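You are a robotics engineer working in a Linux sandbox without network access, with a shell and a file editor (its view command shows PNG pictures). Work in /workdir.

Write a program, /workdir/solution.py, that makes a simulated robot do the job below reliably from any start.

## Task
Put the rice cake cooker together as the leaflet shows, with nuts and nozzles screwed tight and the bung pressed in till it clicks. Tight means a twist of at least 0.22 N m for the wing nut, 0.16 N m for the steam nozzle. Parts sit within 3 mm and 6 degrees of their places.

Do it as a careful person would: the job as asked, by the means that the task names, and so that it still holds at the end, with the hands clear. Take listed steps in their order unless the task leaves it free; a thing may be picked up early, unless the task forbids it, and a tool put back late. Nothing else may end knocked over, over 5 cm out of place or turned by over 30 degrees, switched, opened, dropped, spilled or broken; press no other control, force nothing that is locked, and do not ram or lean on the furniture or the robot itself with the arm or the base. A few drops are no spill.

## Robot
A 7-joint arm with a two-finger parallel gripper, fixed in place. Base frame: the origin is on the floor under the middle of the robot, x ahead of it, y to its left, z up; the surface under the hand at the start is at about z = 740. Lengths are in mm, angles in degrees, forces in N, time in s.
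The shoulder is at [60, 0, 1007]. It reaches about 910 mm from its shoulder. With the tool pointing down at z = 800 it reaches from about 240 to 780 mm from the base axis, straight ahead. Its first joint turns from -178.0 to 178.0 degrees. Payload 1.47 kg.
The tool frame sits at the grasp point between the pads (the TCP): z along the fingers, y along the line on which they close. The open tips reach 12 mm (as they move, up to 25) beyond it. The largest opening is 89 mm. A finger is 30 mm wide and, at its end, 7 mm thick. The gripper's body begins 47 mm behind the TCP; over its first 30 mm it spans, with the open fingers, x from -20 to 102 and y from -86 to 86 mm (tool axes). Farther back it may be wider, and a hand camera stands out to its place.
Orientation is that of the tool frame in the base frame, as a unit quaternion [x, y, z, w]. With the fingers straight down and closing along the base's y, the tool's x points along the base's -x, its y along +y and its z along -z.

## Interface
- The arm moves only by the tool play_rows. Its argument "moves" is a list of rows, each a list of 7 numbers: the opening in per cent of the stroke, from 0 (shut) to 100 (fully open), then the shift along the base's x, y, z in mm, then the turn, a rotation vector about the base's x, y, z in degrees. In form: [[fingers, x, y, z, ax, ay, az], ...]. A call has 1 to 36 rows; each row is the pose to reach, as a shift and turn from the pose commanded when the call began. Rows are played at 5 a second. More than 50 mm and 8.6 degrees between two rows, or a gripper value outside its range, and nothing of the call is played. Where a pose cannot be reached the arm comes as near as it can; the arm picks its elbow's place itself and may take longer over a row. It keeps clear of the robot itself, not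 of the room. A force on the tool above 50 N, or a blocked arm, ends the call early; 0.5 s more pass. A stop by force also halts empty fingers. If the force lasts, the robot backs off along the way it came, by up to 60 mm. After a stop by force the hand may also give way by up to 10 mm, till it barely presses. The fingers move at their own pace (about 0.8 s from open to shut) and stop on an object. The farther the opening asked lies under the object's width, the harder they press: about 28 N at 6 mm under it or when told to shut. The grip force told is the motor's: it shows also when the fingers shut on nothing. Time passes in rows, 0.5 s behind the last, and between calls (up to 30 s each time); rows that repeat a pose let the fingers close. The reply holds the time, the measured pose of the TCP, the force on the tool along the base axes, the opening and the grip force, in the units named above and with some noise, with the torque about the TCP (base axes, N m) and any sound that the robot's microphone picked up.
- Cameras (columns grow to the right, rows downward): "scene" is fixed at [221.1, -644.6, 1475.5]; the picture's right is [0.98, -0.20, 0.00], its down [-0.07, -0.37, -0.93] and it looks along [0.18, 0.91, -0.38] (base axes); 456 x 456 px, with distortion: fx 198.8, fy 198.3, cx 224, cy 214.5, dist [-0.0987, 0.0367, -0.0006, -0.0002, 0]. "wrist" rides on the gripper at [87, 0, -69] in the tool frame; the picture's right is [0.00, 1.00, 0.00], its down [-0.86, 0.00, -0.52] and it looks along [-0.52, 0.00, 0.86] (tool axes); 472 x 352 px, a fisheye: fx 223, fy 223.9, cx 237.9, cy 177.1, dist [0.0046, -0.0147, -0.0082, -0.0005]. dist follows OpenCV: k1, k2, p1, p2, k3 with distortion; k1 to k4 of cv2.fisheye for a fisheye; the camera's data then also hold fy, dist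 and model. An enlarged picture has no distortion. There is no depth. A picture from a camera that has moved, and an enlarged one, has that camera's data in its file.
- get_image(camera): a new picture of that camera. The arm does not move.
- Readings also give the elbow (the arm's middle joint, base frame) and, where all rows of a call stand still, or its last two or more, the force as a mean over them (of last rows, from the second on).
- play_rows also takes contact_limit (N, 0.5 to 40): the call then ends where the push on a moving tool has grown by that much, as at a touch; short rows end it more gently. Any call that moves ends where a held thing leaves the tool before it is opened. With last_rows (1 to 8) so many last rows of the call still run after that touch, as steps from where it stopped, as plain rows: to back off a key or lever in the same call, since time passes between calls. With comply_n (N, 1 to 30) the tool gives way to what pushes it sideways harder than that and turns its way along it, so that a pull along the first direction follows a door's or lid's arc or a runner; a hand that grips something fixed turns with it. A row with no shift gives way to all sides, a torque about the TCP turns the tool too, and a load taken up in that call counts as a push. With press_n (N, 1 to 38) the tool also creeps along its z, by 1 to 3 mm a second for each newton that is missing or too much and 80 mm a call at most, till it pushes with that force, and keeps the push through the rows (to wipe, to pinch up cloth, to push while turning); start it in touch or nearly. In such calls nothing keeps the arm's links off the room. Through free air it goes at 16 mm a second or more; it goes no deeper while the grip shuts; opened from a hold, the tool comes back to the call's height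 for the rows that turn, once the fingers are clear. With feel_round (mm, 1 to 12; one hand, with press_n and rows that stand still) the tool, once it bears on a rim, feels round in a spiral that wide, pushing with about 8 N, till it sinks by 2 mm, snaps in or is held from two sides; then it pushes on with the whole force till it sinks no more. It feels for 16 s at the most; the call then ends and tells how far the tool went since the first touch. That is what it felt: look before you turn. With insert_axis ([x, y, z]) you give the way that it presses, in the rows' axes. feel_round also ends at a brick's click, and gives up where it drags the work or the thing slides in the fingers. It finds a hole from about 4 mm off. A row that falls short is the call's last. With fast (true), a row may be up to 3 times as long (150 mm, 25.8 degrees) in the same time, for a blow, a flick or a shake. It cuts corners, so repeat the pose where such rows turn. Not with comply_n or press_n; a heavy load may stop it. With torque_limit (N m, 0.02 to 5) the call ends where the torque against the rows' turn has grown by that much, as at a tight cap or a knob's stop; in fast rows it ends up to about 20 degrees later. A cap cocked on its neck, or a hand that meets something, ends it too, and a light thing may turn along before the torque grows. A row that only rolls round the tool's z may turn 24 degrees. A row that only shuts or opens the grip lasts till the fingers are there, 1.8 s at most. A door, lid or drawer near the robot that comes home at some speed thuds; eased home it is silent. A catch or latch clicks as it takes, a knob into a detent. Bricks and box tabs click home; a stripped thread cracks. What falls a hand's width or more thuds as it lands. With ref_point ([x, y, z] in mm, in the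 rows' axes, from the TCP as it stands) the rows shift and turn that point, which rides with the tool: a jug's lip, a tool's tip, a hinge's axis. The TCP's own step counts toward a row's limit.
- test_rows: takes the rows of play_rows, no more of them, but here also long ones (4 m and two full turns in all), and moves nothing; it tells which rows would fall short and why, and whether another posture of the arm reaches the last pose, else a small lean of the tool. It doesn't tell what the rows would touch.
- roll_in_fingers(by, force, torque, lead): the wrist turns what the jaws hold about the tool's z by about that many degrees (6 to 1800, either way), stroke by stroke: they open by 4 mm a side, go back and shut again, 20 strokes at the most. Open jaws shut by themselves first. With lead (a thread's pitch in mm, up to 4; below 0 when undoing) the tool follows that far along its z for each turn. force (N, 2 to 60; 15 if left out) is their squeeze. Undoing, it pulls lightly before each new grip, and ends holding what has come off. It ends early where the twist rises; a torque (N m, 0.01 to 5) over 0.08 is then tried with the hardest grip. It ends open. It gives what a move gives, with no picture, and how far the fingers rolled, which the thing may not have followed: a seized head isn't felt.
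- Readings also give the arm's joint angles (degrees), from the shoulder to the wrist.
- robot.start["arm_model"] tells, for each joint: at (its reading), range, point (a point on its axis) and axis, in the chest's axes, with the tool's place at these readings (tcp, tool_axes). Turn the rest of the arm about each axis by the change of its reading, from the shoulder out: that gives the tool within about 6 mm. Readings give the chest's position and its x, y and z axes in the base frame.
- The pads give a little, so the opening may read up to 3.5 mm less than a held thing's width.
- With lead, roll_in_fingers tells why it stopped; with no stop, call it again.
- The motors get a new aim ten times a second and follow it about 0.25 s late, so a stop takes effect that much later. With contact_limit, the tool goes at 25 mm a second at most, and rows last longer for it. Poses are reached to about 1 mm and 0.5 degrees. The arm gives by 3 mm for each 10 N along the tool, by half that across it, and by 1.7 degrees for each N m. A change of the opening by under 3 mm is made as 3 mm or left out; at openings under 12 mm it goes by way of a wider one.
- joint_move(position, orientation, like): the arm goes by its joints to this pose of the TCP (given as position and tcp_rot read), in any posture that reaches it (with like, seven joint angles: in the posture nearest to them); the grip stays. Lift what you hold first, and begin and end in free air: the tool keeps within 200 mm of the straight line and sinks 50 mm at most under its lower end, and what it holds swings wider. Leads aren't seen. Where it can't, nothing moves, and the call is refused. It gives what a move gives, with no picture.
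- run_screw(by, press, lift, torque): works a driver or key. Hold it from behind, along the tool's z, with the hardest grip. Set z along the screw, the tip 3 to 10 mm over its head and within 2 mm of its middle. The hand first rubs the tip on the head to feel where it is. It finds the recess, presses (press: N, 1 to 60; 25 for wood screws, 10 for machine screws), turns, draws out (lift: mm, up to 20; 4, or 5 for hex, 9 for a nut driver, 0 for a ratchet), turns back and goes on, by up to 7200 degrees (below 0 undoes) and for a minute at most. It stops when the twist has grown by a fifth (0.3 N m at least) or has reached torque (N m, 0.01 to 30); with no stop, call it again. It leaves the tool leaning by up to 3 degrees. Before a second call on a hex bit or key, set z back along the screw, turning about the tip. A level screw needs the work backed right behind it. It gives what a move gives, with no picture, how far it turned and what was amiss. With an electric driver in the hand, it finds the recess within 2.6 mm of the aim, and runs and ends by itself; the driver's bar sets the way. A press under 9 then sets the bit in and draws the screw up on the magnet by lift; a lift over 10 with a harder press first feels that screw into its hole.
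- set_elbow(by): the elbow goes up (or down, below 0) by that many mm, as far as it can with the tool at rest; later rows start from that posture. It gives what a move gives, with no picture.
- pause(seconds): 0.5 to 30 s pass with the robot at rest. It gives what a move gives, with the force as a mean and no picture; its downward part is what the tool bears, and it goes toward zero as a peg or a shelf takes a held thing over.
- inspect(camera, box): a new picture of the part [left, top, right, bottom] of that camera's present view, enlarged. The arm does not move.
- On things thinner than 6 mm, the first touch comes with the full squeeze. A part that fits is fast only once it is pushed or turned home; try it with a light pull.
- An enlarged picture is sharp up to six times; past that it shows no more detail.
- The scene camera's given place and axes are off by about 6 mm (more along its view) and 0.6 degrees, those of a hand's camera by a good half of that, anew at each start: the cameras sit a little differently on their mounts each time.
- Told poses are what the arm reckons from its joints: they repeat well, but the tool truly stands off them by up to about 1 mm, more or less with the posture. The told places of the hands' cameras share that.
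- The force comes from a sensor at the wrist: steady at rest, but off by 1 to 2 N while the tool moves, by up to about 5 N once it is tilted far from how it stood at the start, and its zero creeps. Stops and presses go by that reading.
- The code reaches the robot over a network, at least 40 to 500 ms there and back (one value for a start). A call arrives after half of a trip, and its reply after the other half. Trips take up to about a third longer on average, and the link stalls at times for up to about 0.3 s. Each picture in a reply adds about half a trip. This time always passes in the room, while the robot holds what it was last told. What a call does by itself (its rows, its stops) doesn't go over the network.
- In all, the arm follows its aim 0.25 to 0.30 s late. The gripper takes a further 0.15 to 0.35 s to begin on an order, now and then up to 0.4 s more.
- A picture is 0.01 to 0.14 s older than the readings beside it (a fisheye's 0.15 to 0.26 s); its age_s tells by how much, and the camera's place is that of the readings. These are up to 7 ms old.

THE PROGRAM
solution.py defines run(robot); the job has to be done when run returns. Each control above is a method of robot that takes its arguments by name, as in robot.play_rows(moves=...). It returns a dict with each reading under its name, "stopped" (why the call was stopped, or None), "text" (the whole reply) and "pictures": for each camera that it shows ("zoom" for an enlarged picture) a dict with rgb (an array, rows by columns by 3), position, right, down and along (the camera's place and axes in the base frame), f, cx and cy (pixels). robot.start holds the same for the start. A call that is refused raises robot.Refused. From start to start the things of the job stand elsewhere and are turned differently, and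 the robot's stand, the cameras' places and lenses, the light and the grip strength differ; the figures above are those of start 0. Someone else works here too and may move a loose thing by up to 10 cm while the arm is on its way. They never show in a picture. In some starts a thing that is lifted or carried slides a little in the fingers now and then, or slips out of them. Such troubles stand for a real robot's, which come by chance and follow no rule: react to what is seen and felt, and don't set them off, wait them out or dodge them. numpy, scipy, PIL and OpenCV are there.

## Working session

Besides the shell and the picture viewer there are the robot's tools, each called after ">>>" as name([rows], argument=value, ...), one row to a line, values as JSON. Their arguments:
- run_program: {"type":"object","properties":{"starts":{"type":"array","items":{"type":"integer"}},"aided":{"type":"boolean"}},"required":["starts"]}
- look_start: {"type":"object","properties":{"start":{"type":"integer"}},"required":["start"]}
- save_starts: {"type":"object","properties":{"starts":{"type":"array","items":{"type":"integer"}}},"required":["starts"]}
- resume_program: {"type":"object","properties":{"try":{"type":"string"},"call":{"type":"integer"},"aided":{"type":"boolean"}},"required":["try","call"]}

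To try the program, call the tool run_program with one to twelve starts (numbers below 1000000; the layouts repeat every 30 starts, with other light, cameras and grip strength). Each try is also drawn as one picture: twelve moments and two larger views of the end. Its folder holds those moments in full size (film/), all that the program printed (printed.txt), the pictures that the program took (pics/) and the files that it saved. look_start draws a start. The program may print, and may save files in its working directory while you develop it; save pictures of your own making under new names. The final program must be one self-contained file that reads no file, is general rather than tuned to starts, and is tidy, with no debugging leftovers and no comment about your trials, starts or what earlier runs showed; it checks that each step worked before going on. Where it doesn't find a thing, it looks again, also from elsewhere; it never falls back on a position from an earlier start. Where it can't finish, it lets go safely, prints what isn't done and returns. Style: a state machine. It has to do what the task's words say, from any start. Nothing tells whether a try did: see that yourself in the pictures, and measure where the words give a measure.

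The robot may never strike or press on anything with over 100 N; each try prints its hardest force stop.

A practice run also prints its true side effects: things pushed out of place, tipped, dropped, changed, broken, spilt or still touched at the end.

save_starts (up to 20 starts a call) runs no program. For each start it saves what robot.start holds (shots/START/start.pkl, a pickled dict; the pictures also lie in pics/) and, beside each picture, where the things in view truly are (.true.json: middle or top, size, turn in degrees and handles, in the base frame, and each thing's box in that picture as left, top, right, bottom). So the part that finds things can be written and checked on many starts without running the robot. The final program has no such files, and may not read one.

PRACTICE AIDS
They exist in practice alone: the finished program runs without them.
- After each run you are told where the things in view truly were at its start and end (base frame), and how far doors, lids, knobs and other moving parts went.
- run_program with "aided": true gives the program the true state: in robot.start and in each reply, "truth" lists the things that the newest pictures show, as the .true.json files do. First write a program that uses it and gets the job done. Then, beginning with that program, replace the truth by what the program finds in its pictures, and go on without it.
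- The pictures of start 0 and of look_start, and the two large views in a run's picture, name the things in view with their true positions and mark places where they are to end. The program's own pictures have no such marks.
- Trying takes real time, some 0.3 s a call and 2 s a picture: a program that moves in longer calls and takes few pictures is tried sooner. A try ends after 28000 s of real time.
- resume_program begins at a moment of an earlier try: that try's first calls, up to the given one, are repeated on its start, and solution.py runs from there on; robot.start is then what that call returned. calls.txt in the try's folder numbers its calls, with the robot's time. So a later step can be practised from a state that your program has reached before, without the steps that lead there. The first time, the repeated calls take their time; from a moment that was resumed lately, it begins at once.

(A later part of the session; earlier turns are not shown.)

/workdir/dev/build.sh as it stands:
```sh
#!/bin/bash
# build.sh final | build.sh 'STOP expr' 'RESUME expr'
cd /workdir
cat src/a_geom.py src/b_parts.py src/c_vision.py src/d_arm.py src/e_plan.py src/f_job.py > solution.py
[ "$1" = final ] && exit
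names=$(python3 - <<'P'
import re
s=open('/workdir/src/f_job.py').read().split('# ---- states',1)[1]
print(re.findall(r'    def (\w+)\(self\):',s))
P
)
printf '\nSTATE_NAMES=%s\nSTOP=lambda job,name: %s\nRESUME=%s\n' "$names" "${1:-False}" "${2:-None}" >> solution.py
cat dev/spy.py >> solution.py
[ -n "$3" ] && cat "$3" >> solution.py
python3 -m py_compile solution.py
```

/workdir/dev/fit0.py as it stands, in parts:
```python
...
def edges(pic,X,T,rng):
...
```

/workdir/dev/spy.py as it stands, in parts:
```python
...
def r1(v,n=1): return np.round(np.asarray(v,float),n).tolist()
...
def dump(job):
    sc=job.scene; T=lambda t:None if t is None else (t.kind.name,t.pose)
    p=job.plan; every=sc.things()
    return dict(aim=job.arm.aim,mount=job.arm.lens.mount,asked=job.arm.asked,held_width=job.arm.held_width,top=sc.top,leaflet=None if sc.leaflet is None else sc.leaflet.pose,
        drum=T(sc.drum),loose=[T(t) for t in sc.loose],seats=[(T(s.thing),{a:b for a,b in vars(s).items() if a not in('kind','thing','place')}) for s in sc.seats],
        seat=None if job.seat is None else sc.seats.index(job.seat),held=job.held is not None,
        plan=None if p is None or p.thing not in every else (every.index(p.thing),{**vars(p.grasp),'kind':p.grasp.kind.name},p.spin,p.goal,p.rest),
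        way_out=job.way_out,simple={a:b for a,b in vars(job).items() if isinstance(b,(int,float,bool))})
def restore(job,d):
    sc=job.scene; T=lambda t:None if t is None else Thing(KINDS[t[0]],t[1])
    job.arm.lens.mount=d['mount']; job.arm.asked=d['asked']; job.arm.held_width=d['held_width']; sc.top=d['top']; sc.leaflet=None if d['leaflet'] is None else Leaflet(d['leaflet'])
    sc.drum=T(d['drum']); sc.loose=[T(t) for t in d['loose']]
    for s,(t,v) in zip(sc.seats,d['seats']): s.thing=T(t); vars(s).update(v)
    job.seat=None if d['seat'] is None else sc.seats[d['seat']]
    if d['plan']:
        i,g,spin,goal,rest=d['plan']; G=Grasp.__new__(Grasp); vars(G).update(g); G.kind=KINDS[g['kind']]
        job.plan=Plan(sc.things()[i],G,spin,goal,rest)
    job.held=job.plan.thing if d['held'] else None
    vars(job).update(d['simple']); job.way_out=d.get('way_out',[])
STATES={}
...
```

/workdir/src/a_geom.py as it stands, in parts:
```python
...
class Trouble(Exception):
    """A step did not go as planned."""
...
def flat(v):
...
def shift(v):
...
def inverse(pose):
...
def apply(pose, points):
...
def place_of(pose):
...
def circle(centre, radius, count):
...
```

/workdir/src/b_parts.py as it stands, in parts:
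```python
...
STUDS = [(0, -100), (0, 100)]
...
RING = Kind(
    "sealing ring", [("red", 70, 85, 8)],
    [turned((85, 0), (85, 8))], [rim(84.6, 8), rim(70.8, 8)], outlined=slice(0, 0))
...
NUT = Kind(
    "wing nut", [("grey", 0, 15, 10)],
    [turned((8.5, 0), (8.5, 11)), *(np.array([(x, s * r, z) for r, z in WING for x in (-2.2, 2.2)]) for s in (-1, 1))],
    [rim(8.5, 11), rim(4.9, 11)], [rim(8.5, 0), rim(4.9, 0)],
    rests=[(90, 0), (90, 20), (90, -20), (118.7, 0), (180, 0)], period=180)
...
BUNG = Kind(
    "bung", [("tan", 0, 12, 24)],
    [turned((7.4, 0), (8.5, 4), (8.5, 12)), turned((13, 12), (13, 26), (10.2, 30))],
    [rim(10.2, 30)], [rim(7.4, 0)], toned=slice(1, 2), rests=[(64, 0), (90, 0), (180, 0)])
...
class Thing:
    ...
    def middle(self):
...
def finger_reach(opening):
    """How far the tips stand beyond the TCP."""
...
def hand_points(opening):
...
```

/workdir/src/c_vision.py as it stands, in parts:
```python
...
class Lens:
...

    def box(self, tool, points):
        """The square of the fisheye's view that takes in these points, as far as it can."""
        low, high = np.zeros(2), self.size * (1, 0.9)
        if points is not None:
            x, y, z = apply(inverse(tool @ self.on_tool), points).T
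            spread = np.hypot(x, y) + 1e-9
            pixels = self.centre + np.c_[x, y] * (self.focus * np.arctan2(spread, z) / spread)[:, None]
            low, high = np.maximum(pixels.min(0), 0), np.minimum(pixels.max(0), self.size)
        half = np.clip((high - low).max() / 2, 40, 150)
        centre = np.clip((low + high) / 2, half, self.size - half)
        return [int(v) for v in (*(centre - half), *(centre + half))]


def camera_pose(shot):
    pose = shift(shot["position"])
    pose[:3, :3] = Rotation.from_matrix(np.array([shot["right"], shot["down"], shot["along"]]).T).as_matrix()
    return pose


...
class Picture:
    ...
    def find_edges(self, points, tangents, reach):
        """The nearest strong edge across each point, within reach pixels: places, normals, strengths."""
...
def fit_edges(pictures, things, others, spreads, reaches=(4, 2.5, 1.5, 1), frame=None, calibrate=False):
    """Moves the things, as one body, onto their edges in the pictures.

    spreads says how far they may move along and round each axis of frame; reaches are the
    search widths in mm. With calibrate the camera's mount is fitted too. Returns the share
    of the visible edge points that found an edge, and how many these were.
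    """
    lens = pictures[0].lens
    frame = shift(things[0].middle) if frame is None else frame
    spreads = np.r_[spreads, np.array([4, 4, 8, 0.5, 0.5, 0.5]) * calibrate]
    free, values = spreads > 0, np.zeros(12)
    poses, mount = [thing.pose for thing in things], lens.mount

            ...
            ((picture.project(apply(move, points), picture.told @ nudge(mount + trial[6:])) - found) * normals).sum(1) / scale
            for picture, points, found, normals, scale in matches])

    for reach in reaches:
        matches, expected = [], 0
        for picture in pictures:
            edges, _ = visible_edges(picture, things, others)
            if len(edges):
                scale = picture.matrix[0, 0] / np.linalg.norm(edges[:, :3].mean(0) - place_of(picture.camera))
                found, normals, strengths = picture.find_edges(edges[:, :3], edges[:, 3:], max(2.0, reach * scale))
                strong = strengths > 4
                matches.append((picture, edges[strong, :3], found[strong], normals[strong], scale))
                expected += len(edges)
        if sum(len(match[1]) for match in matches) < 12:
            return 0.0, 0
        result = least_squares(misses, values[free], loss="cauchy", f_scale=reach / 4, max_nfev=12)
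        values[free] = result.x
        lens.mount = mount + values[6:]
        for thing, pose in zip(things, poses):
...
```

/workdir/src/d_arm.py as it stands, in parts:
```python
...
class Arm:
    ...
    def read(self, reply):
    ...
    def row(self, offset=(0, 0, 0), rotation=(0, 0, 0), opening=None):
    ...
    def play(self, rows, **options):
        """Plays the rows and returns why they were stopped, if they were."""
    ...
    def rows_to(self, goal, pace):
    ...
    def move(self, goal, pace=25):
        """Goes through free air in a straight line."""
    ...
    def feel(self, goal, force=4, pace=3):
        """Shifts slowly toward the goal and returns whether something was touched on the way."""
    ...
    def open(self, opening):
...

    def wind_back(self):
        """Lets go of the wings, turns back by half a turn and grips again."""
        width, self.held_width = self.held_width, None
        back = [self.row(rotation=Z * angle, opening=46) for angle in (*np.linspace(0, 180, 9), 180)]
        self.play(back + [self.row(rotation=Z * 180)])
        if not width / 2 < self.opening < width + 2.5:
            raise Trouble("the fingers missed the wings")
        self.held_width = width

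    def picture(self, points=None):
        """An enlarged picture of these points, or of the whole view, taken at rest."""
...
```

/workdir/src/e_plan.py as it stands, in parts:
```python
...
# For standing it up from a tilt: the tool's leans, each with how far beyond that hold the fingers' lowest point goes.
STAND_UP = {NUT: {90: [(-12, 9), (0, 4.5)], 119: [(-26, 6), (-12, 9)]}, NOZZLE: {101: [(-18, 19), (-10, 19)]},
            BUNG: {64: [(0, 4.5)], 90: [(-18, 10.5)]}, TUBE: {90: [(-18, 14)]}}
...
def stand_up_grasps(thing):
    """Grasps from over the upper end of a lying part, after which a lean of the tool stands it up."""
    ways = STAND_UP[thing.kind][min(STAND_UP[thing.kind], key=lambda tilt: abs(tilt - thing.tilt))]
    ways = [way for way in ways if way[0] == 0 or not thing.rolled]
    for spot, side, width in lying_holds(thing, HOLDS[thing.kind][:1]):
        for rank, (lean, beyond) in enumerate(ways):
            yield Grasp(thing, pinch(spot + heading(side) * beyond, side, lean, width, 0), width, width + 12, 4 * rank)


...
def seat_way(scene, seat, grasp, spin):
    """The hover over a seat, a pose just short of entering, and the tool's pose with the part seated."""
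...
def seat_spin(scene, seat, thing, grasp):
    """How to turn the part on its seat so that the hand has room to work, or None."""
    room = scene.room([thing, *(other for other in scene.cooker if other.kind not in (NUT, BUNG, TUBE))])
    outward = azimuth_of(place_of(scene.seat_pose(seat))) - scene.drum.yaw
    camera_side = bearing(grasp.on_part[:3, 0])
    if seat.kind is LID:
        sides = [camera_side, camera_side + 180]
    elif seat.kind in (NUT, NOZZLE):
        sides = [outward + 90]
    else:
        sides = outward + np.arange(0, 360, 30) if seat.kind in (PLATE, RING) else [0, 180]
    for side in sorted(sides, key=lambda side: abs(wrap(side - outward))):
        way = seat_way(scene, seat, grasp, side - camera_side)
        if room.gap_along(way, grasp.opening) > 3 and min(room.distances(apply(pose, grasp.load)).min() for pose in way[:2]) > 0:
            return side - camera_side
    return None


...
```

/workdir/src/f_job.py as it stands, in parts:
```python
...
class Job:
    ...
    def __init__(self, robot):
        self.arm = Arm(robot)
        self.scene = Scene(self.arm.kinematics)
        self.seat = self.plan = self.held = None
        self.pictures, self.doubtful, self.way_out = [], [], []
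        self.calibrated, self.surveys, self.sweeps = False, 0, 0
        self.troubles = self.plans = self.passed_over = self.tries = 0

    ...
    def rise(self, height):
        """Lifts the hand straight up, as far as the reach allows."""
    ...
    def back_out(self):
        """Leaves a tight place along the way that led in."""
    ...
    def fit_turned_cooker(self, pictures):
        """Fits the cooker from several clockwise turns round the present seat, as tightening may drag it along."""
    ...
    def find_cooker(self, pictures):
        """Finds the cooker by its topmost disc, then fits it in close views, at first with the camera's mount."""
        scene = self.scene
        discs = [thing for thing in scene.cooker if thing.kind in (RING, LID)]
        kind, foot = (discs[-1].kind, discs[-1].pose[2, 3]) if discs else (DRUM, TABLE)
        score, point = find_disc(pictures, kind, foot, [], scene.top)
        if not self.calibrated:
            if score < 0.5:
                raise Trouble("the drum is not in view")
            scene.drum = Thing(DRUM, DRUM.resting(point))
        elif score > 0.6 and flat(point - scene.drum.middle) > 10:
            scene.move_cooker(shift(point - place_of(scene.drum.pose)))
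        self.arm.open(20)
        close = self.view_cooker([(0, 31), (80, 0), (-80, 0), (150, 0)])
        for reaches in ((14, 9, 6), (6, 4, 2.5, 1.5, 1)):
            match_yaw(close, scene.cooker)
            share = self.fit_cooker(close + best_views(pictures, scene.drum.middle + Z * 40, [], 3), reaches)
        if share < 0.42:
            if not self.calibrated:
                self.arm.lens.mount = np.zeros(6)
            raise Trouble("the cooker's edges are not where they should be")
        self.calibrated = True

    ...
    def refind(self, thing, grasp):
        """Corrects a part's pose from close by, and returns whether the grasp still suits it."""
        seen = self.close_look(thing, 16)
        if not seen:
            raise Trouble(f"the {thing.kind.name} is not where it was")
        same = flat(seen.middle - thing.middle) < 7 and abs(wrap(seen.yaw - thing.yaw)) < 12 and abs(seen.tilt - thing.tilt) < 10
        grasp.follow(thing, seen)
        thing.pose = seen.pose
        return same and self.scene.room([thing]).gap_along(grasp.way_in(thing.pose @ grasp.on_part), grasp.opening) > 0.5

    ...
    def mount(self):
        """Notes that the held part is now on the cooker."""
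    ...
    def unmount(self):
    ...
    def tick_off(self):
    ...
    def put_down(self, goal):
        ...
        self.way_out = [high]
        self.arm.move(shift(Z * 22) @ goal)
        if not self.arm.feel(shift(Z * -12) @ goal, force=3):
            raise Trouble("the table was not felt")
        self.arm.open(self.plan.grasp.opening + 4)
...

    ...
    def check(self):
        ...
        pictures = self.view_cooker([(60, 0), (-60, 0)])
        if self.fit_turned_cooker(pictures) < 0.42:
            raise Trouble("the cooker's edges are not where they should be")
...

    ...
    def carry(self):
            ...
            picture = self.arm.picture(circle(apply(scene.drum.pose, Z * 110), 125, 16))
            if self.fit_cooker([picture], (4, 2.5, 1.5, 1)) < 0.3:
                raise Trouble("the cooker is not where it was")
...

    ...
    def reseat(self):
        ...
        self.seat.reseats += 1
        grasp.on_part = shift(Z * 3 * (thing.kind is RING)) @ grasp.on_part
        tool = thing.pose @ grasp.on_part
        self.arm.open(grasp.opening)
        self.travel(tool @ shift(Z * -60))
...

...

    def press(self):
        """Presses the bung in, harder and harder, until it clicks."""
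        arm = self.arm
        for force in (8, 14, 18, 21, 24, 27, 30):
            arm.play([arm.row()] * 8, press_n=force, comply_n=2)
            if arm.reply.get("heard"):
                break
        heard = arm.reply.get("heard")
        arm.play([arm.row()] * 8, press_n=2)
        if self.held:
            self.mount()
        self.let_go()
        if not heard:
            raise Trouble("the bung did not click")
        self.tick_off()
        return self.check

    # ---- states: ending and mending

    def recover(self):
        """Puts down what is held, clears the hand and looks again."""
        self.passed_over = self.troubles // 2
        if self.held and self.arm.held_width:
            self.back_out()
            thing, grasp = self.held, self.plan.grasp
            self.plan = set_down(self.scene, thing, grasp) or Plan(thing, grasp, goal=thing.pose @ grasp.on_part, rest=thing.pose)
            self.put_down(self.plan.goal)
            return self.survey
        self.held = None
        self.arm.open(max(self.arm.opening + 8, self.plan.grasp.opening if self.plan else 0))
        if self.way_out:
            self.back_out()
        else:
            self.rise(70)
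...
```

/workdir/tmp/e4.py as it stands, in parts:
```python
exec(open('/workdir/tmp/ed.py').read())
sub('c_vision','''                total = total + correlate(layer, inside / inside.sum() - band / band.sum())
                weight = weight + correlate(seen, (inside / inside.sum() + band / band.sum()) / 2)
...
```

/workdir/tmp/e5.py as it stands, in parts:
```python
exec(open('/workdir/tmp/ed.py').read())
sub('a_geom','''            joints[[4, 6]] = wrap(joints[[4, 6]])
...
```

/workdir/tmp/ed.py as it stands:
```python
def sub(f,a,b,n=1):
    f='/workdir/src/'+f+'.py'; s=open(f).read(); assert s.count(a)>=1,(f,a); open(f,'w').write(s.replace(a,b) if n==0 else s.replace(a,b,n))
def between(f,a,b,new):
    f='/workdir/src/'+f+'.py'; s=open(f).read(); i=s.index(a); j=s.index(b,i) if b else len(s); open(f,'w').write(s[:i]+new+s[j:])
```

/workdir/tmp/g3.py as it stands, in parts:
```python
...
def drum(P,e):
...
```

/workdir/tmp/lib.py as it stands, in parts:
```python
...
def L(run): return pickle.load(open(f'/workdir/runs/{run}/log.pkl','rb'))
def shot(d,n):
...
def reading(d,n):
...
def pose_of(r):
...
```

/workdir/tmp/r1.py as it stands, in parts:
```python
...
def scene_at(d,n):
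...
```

```bash
cd /workdir; cp -r src tmp/src_039; cat > tmp/e1.py <<'P'
exec(open('/workdir/tmp/ed.py').read())
between('c_vision','    def box(self','\n\ndef camera_pose','''    def box(self, tool, points):
        """The square of the fisheye's view whose enlargement takes in these points, as far as it can."""
        if points is None:
            return [int(v) for v in (self.size[0] / 2 - 150, 8, self.size[0] / 2 + 150, 308)]
        seen = apply(inverse(tool @ self.on_tool), points)
        slopes = np.clip(seen[:, :2] / np.maximum(seen[:, 2:], 5), (-1.3, -1.0), (1.3, 0.75))
        wanted = np.r_[(slopes.min(0) + slopes.max(0)) / 2, np.ptp(slopes, axis=0).max()]

        def miss(square):
            corners = (square[:2] + square[2] * np.array([(1, 1), (1, -1), (-1, 1), (-1, -1)]) - self.centre) / self.focus
            angles = np.linalg.norm(corners, axis=1, keepdims=True) + 1e-9
            shown = corners * np.tan(np.minimum(1.02 * angles, 1.4)) / angles
            return np.r_[(shown.min(0) + shown.max(0)) / 2, np.ptp(shown, axis=0).max()] - wanted

        *centre, half = least_squares(miss, [*self.centre, 60], bounds=([0, 0, 40], [*self.size, 150])).x
        centre = np.clip(centre, half, self.size - half)
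        return [int(v) for v in (*(centre - half), *(centre + half))]
''')
sub('c_vision','''                scale = picture.matrix[0, 0] / np.linalg.norm(edges[:, :3].mean(0) - place_of(picture.camera))
                found, normals, strengths = picture.find_edges(edges[:, :3], edges[:, 3:], max(2.0, reach * scale))
''','''                distance = np.linalg.norm(edges[:, :3].mean(0) - place_of(picture.camera))
                scale = picture.matrix[0, 0] / min(distance, 240)
                found, normals, strengths = picture.find_edges(edges[:, :3], edges[:, 3:], max(2.0, reach * scale))
''')
sub('c_vision','''    search widths in mm. With calibrate''','''    search widths in mm, more in far views. With calibrate''')
sub('e_plan','STAND_UP = {NUT: {90: [(-12, 9), (0, 4.5)],','STAND_UP = {NUT: {90: [(0, 4.5)],')
sub('e_plan','''    ways = [way for way in ways if way[0] == 0 or not thing.rolled]
''','')
sub('e_plan','''        way = seat_way(scene, seat, grasp, side - camera_side)
        if room''','''        way = seat_way(scene, seat, grasp, side - camera_side)
        if seat.kind is RING and min(flat(apply(inverse(scene.drum.pose), place_of(way[2]))[:2] - at) for at in STUDS) < 55:
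            continue
        if room''')
sub('f_job','if share < 0.42:','if share < 0.35:')
sub('f_job','self.fit_turned_cooker(pictures) < 0.42','self.fit_turned_cooker(pictures) < 0.35')
sub('f_job','(4, 2.5, 1.5, 1)) < 0.3:','(4, 2.5, 1.5, 1)) < 0.25:')
sub('f_job','''                thing.pose = seen.pose
                return self.reseat''','''                self.askew = seen.pose
                return self.reseat''')
sub('f_job','self.seat = self.plan = self.held = None','self.seat = self.plan = self.held = self.askew = None')
sub('f_job','''        grasp.on_part = shift(Z * 3 * (thing.kind is RING)) @ grasp.on_part
        tool = thing.pose @ grasp.on_part
''','''        if thing.kind is RING:
            grasp.on_part[2, 3] = finger_reach(grasp.width) + 4
        tool = self.askew @ grasp.on_part
''')
sub('f_job','''        self.arm.move(shift(Z * 22) @ goal)
        if not self.arm.feel''','''        self.arm.move(shift(Z * 22) @ goal)
        self.arm.held_width = None
        if not self.arm.feel''')
between('f_job','    def press(self):','    # ---- states: ending','''    def press(self):
        """Presses the bung into the filler as hard as the grip can bear."""
        arm = self.arm
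        for force in (8, 14, 18, 21):
            arm.play([arm.row()] * 8, press_n=force, comply_n=2)
            if arm.reply.get("heard"):
                break
        arm.play([arm.row()] * 8, press_n=2)
        if self.held:
            self.mount()
        arm.open(self.plan.grasp.opening)
        self.rise(35)
        return self.push_home

    def push_home(self):
        """Feels with the shut fingers how high the bung stands, and pushes on its top until it is home."""
        arm, top = self.arm, self.seat.thing.pose[2, 3] + 2 * BUNG.middle[2]
        home = shift(Z * (top + finger_reach(0) - arm.aim[2, 3])) @ arm.aim
        self.way_out = [shift(Z * 40) @ home]
        arm.open(0)
        for _ in range(4):
            if not arm.feel(shift(Z * -4) @ home, force=3, pace=2):
                self.unmount()
                raise Trouble("the bung is not in the filler")
            if arm.pose[2, 3] < home[2, 3] + 2.8:
                self.back_out()
                self.tick_off()
                return self.check
            arm.push_straight(33)
            arm.move(shift(Z * 14) @ home)
        raise Trouble("the bung did not click")

''')
sub('d_arm','''    def wind_back(self):''','''    def push_straight(self, force):
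        """Pushes down, harder step by step, till a click. It holds its place, and at the full force rocks round it."""
        start, spot = self.aim, place_of(self.pose)
        for aside in [0 * Z] * 24 + list(circle(0 * Z, 1.5, 8)):
            step = (spot + aside - place_of(self.pose)) * (1, 1, 0) - Z * 1.2 * (self.force[2] < force)
            if self.play([self.row(step)] * 2) or self.reply.get("heard"):
                break
        self.play(self.rows_to(shift(Z * 2) @ start, 3))

    def wind_back(self):''')
P
python3 tmp/e1.py; sed -i "s/way_out=job.way_out,/way_out=job.way_out,askew=job.askew,/; s/job.way_out=d.get('way_out',\[\])/job.way_out=d.get('way_out',[]); job.askew=d.get('askew')/" dev/spy.py
python3 - <<'P'
__name__='x'
exec(open('/workdir/tmp/r1.py').read())
d=L('039_start30'); name,s,sc,lens=scene_at(d,309)
def f_of(b):
    c=(np.array([(b[0],b[1]),(b[2],b[1]),(b[0],b[3]),(b[2],b[3])])-lens.centre)/lens.focus
    a=np.linalg.norm(c,axis=1,keepdims=True); t=c*np.tan(1.02*a)/a; return round(472/np.ptp(t,axis=0).max()),t.min(0).round(2),t.max(0).round(2)
for n in (308,222,70,266):
    tool=pose_of(reading(d,n)); pts=circle(apply(sc.drum.pose,Z*110),125,16)
    t0=time.time(); b=lens.box(tool,pts); se=apply(inverse(tool@lens.on_tool),pts); sl=se[:,:2]/se[:,2:]
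    print(n,d['log'][n-1][1]['box'],round(shot(d,n)['f']),'->',b,f_of(b),sl.min(0).round(2),sl.max(0).round(2),round(time.time()-t0,3))
print(lens.box(tool,None),lens.size)
P
cat tmp/p2.py | head -40
```

```text
308 [15, 26, 272, 283] 110 -> [57, 45, 271, 258] (314, array([-1.33, -0.97]), array([0.17, 0.52])) [-1.63 -0.97] [0.16 0.53] 0.007
222 [205, 7, 450, 252] 175 -> [213, 38, 414, 240] (330, array([-0.13, -1.02]), array([1.3 , 0.39])) [-0.13 -1.12] [1.45 0.37] 0.005
70 [35, 10, 297, 271] 167 -> [69, 72, 280, 283] (346, array([-1.09, -0.68]), array([0.21, 0.69])) [-1.12 -0.54] [0.24 0.55] 0.005
266 [116, 26, 360, 269] 312 -> [136, 53, 340, 257] (411, array([-0.57, -0.7 ]), array([0.57, 0.42])) [-0.57 -0.66] [0.58 0.37] 0.005
[86, 8, 386, 308] [472 352]
exec(open('/workdir/tmp/lib.py').read())
import time
def scene_of(s):
    st=pickle.load(open(f'/workdir/shots/{s}/start.pkl','rb'));sc=Scene(Kinematics(st))
    sc.top,_,Lf,T=pickle.load(open(f'/workdir/data/scene{s}.pkl','rb'));sc.leaflet=Leaflet(Lf);K={k.name:k for k in (DRUM,*SEARCH_ORDER)}
    T=[Thing(K[n],p) for n,p in T];sc.drum=T[0];sc.loose=T[1:]
    return sc
def simulate(sc,label):
    t0=time.time();out=[];kin=sc.kinematics;st=dict(q=kin.rest.copy(),legs=0);worst=0
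    def go(goal,opening,load=None,but=()):
        try: R=sc.room(but).route(st['q'],goal,opening,load);st["legs"]+=len(R)-1;st['q']=R[-1]
        except Trouble as e: out.append(f'<{e}>');st['q']=kin.solve(goal) if kin.solve(goal) is not None else st['q']
    for seat in sc.seats:
        if seat.kind is NUT and pull_needed(sc).any():
            m=shift(pull_needed(sc)); out.append('PULL%d'%flat(m[:3,3]))
            for t in sc.cooker: t.pose=m@t.pose
        for n in range(8):
            t1=time.time();p=next(plans(sc,seat),None);worst=max(worst,time.time()-t1)
            if p is None: out.append(seat.kind.name+' FAIL');break
            t=p.thing;tool=t.pose@p.grasp.on_part;go(p.grasp.way_in(tool)[0],p.grasp.opening);lean=round(angle_between(tool[:3,2],-Z))
            if p.goal is None:
                w=seat_way(sc,seat,p.grasp,p.spin);go(w[0],p.grasp.width,p.grasp.load,[t])
                t.pose=sc.seat_pose(seat,p.spin);seat.thing=t;sc.loose.remove(t);out.append(seat.kind.name.split()[-1][:2].upper()+(str(lean) if lean else ''));break
            go(shift(Z*80)@p.goal,p.grasp.width,p.grasp.load,[t])
            up=t.tilt>45;t.pose=p.rest;out.append(('u%d'%lean if up and t.tilt<45 else 'sh%d'%lean+'x'*(p.grasp.width==22.5))+('' if t.kind is seat.kind else '-'+t.kind.name[-4:]))
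    print(label,' '.join(out),'| %.0fs w%.1f'%(time.time()-t0,worst),flush=True)
if __name__=='__main__':
  for s in map(int,sys.argv[1:]): simulate(scene_of(s),s)
```

```bash
cd /workdir; python3 - <<'P'
exec(open('/workdir/tmp/ed.py').read())
sub('f_job','''            grasp.on_part[2, 3] = finger_reach(grasp.width) + 4
''','''            grasp.on_part[2, 3] += 4.5 - apply(grasp.on_part, hand_points(grasp.width))[:, 2].min()
''')
P
nproc; seq 0 19 | xargs -P 4 -n 5 python3 tmp/p2.py | sort -n
```

```text
2
0 PL12 RI LI24 PULL47 u0 NU sh0 u0 NU u10 NO sh44 u18 NO sh24 u10 NO BU TU TU TU | 13s w1.8
1 PL RI LI u0 NU sh36 u0 NU u10 NO u18 NO u18 NO BU TU TU TU | 7s w0.9
2 PL RI LI36 u0 NU u0 NU u18 NO u18 NO sh24 u18 NO sh12 BU TU TU TU12 | 9s w1.0
3 PL RI LI NU u0 NU u18 NO u10 NO sh12 u18 NO BU TU TU TU | 6s w0.4
4 PL RI LI u0 NU sh12 u0 NU u18 NO u18 NO sh12 u18 NO BU TU TU TU | 5s w1.1
5 PL RI LI u0 NU sh24 u0 NU sh24 u18 NO sh24 u18 NO sh24 u18 NO BU TU TU TU | 12s w1.8
6 PL RI LI12 u0 NU sh12 u0 NU u18 NO u10 NO u18 NO BU TU TU TU | 7s w0.6
7 PL RI LI u0 NU u0 NU sh24 u10 NO sh12 u18 NO sh12 u18 NO sh12 BU TU TU TU | 10s w1.3
8 PL RI LI12 NU sh12 u0 NU u18 NO u18 NO sh24 u18 NO BU TU TU TU | 7s w0.5
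9 PL RI LI24 u0 NU sh12 u0 NU u18 NO u18 NO sh24 u18 NO BU TU TU TU12 | 7s w1.2
10 PL12 RI LI12 u0 NU u0 NU u18 NO u18 NO sh0 u10 NO BU TU TU TU | 6s w0.4
11 PL RI LI u0 NU sh0 u0 NU u18 NO u18 NO sh0 u18 NO sh24 BU TU TU TU | 7s w0.7
12 PL RI LI u0 NU sh12 u0 NU u18 NO u18 NO sh0 u18 NO BU TU TU TU | 8s w1.4
13 PL RI LI u0 NU u0 NU u18 NO u18 NO sh12 u18 NO BU TU TU TU | 6s w0.5
14 PL12 RI LI12 u0 NU sh12 u0 NU u18 NO sh24 u18 NO sh36 u18 NO BU TU TU TU12 | 9s w0.6
15 PL RI LI sh24 u0 NU sh12 u0 NU u18 NO u10 NO sh44 u18 NO BU TU TU TU | 11s w1.3
16 PL RI LI sh36 u0 NU sh0 u0 NU u10 NO sh24 u18 NO sh44 u18 NO sh12 BU TU TU TU | 10s w1.8
17 PL RI LI u0 NU sh44 u0 NU u18 NO u18 NO u18 NO sh12 BU TU TU TU12 | 7s w1.3
18 PL RI LI sh24 u0 NU sh12 u0 NU u18 NO u18 NO u18 NO BU TU TU TU | 7s w2.5
19 PL RI LI36 u0 NU sh36 u0 NU u18 NO u18 NO sh24 u18 NO BU TU TU TU12 | 6s w0.9
```

```bash
cd /workdir; dev/build.sh "job.troubles>=5"
```

```text
(no output)
```

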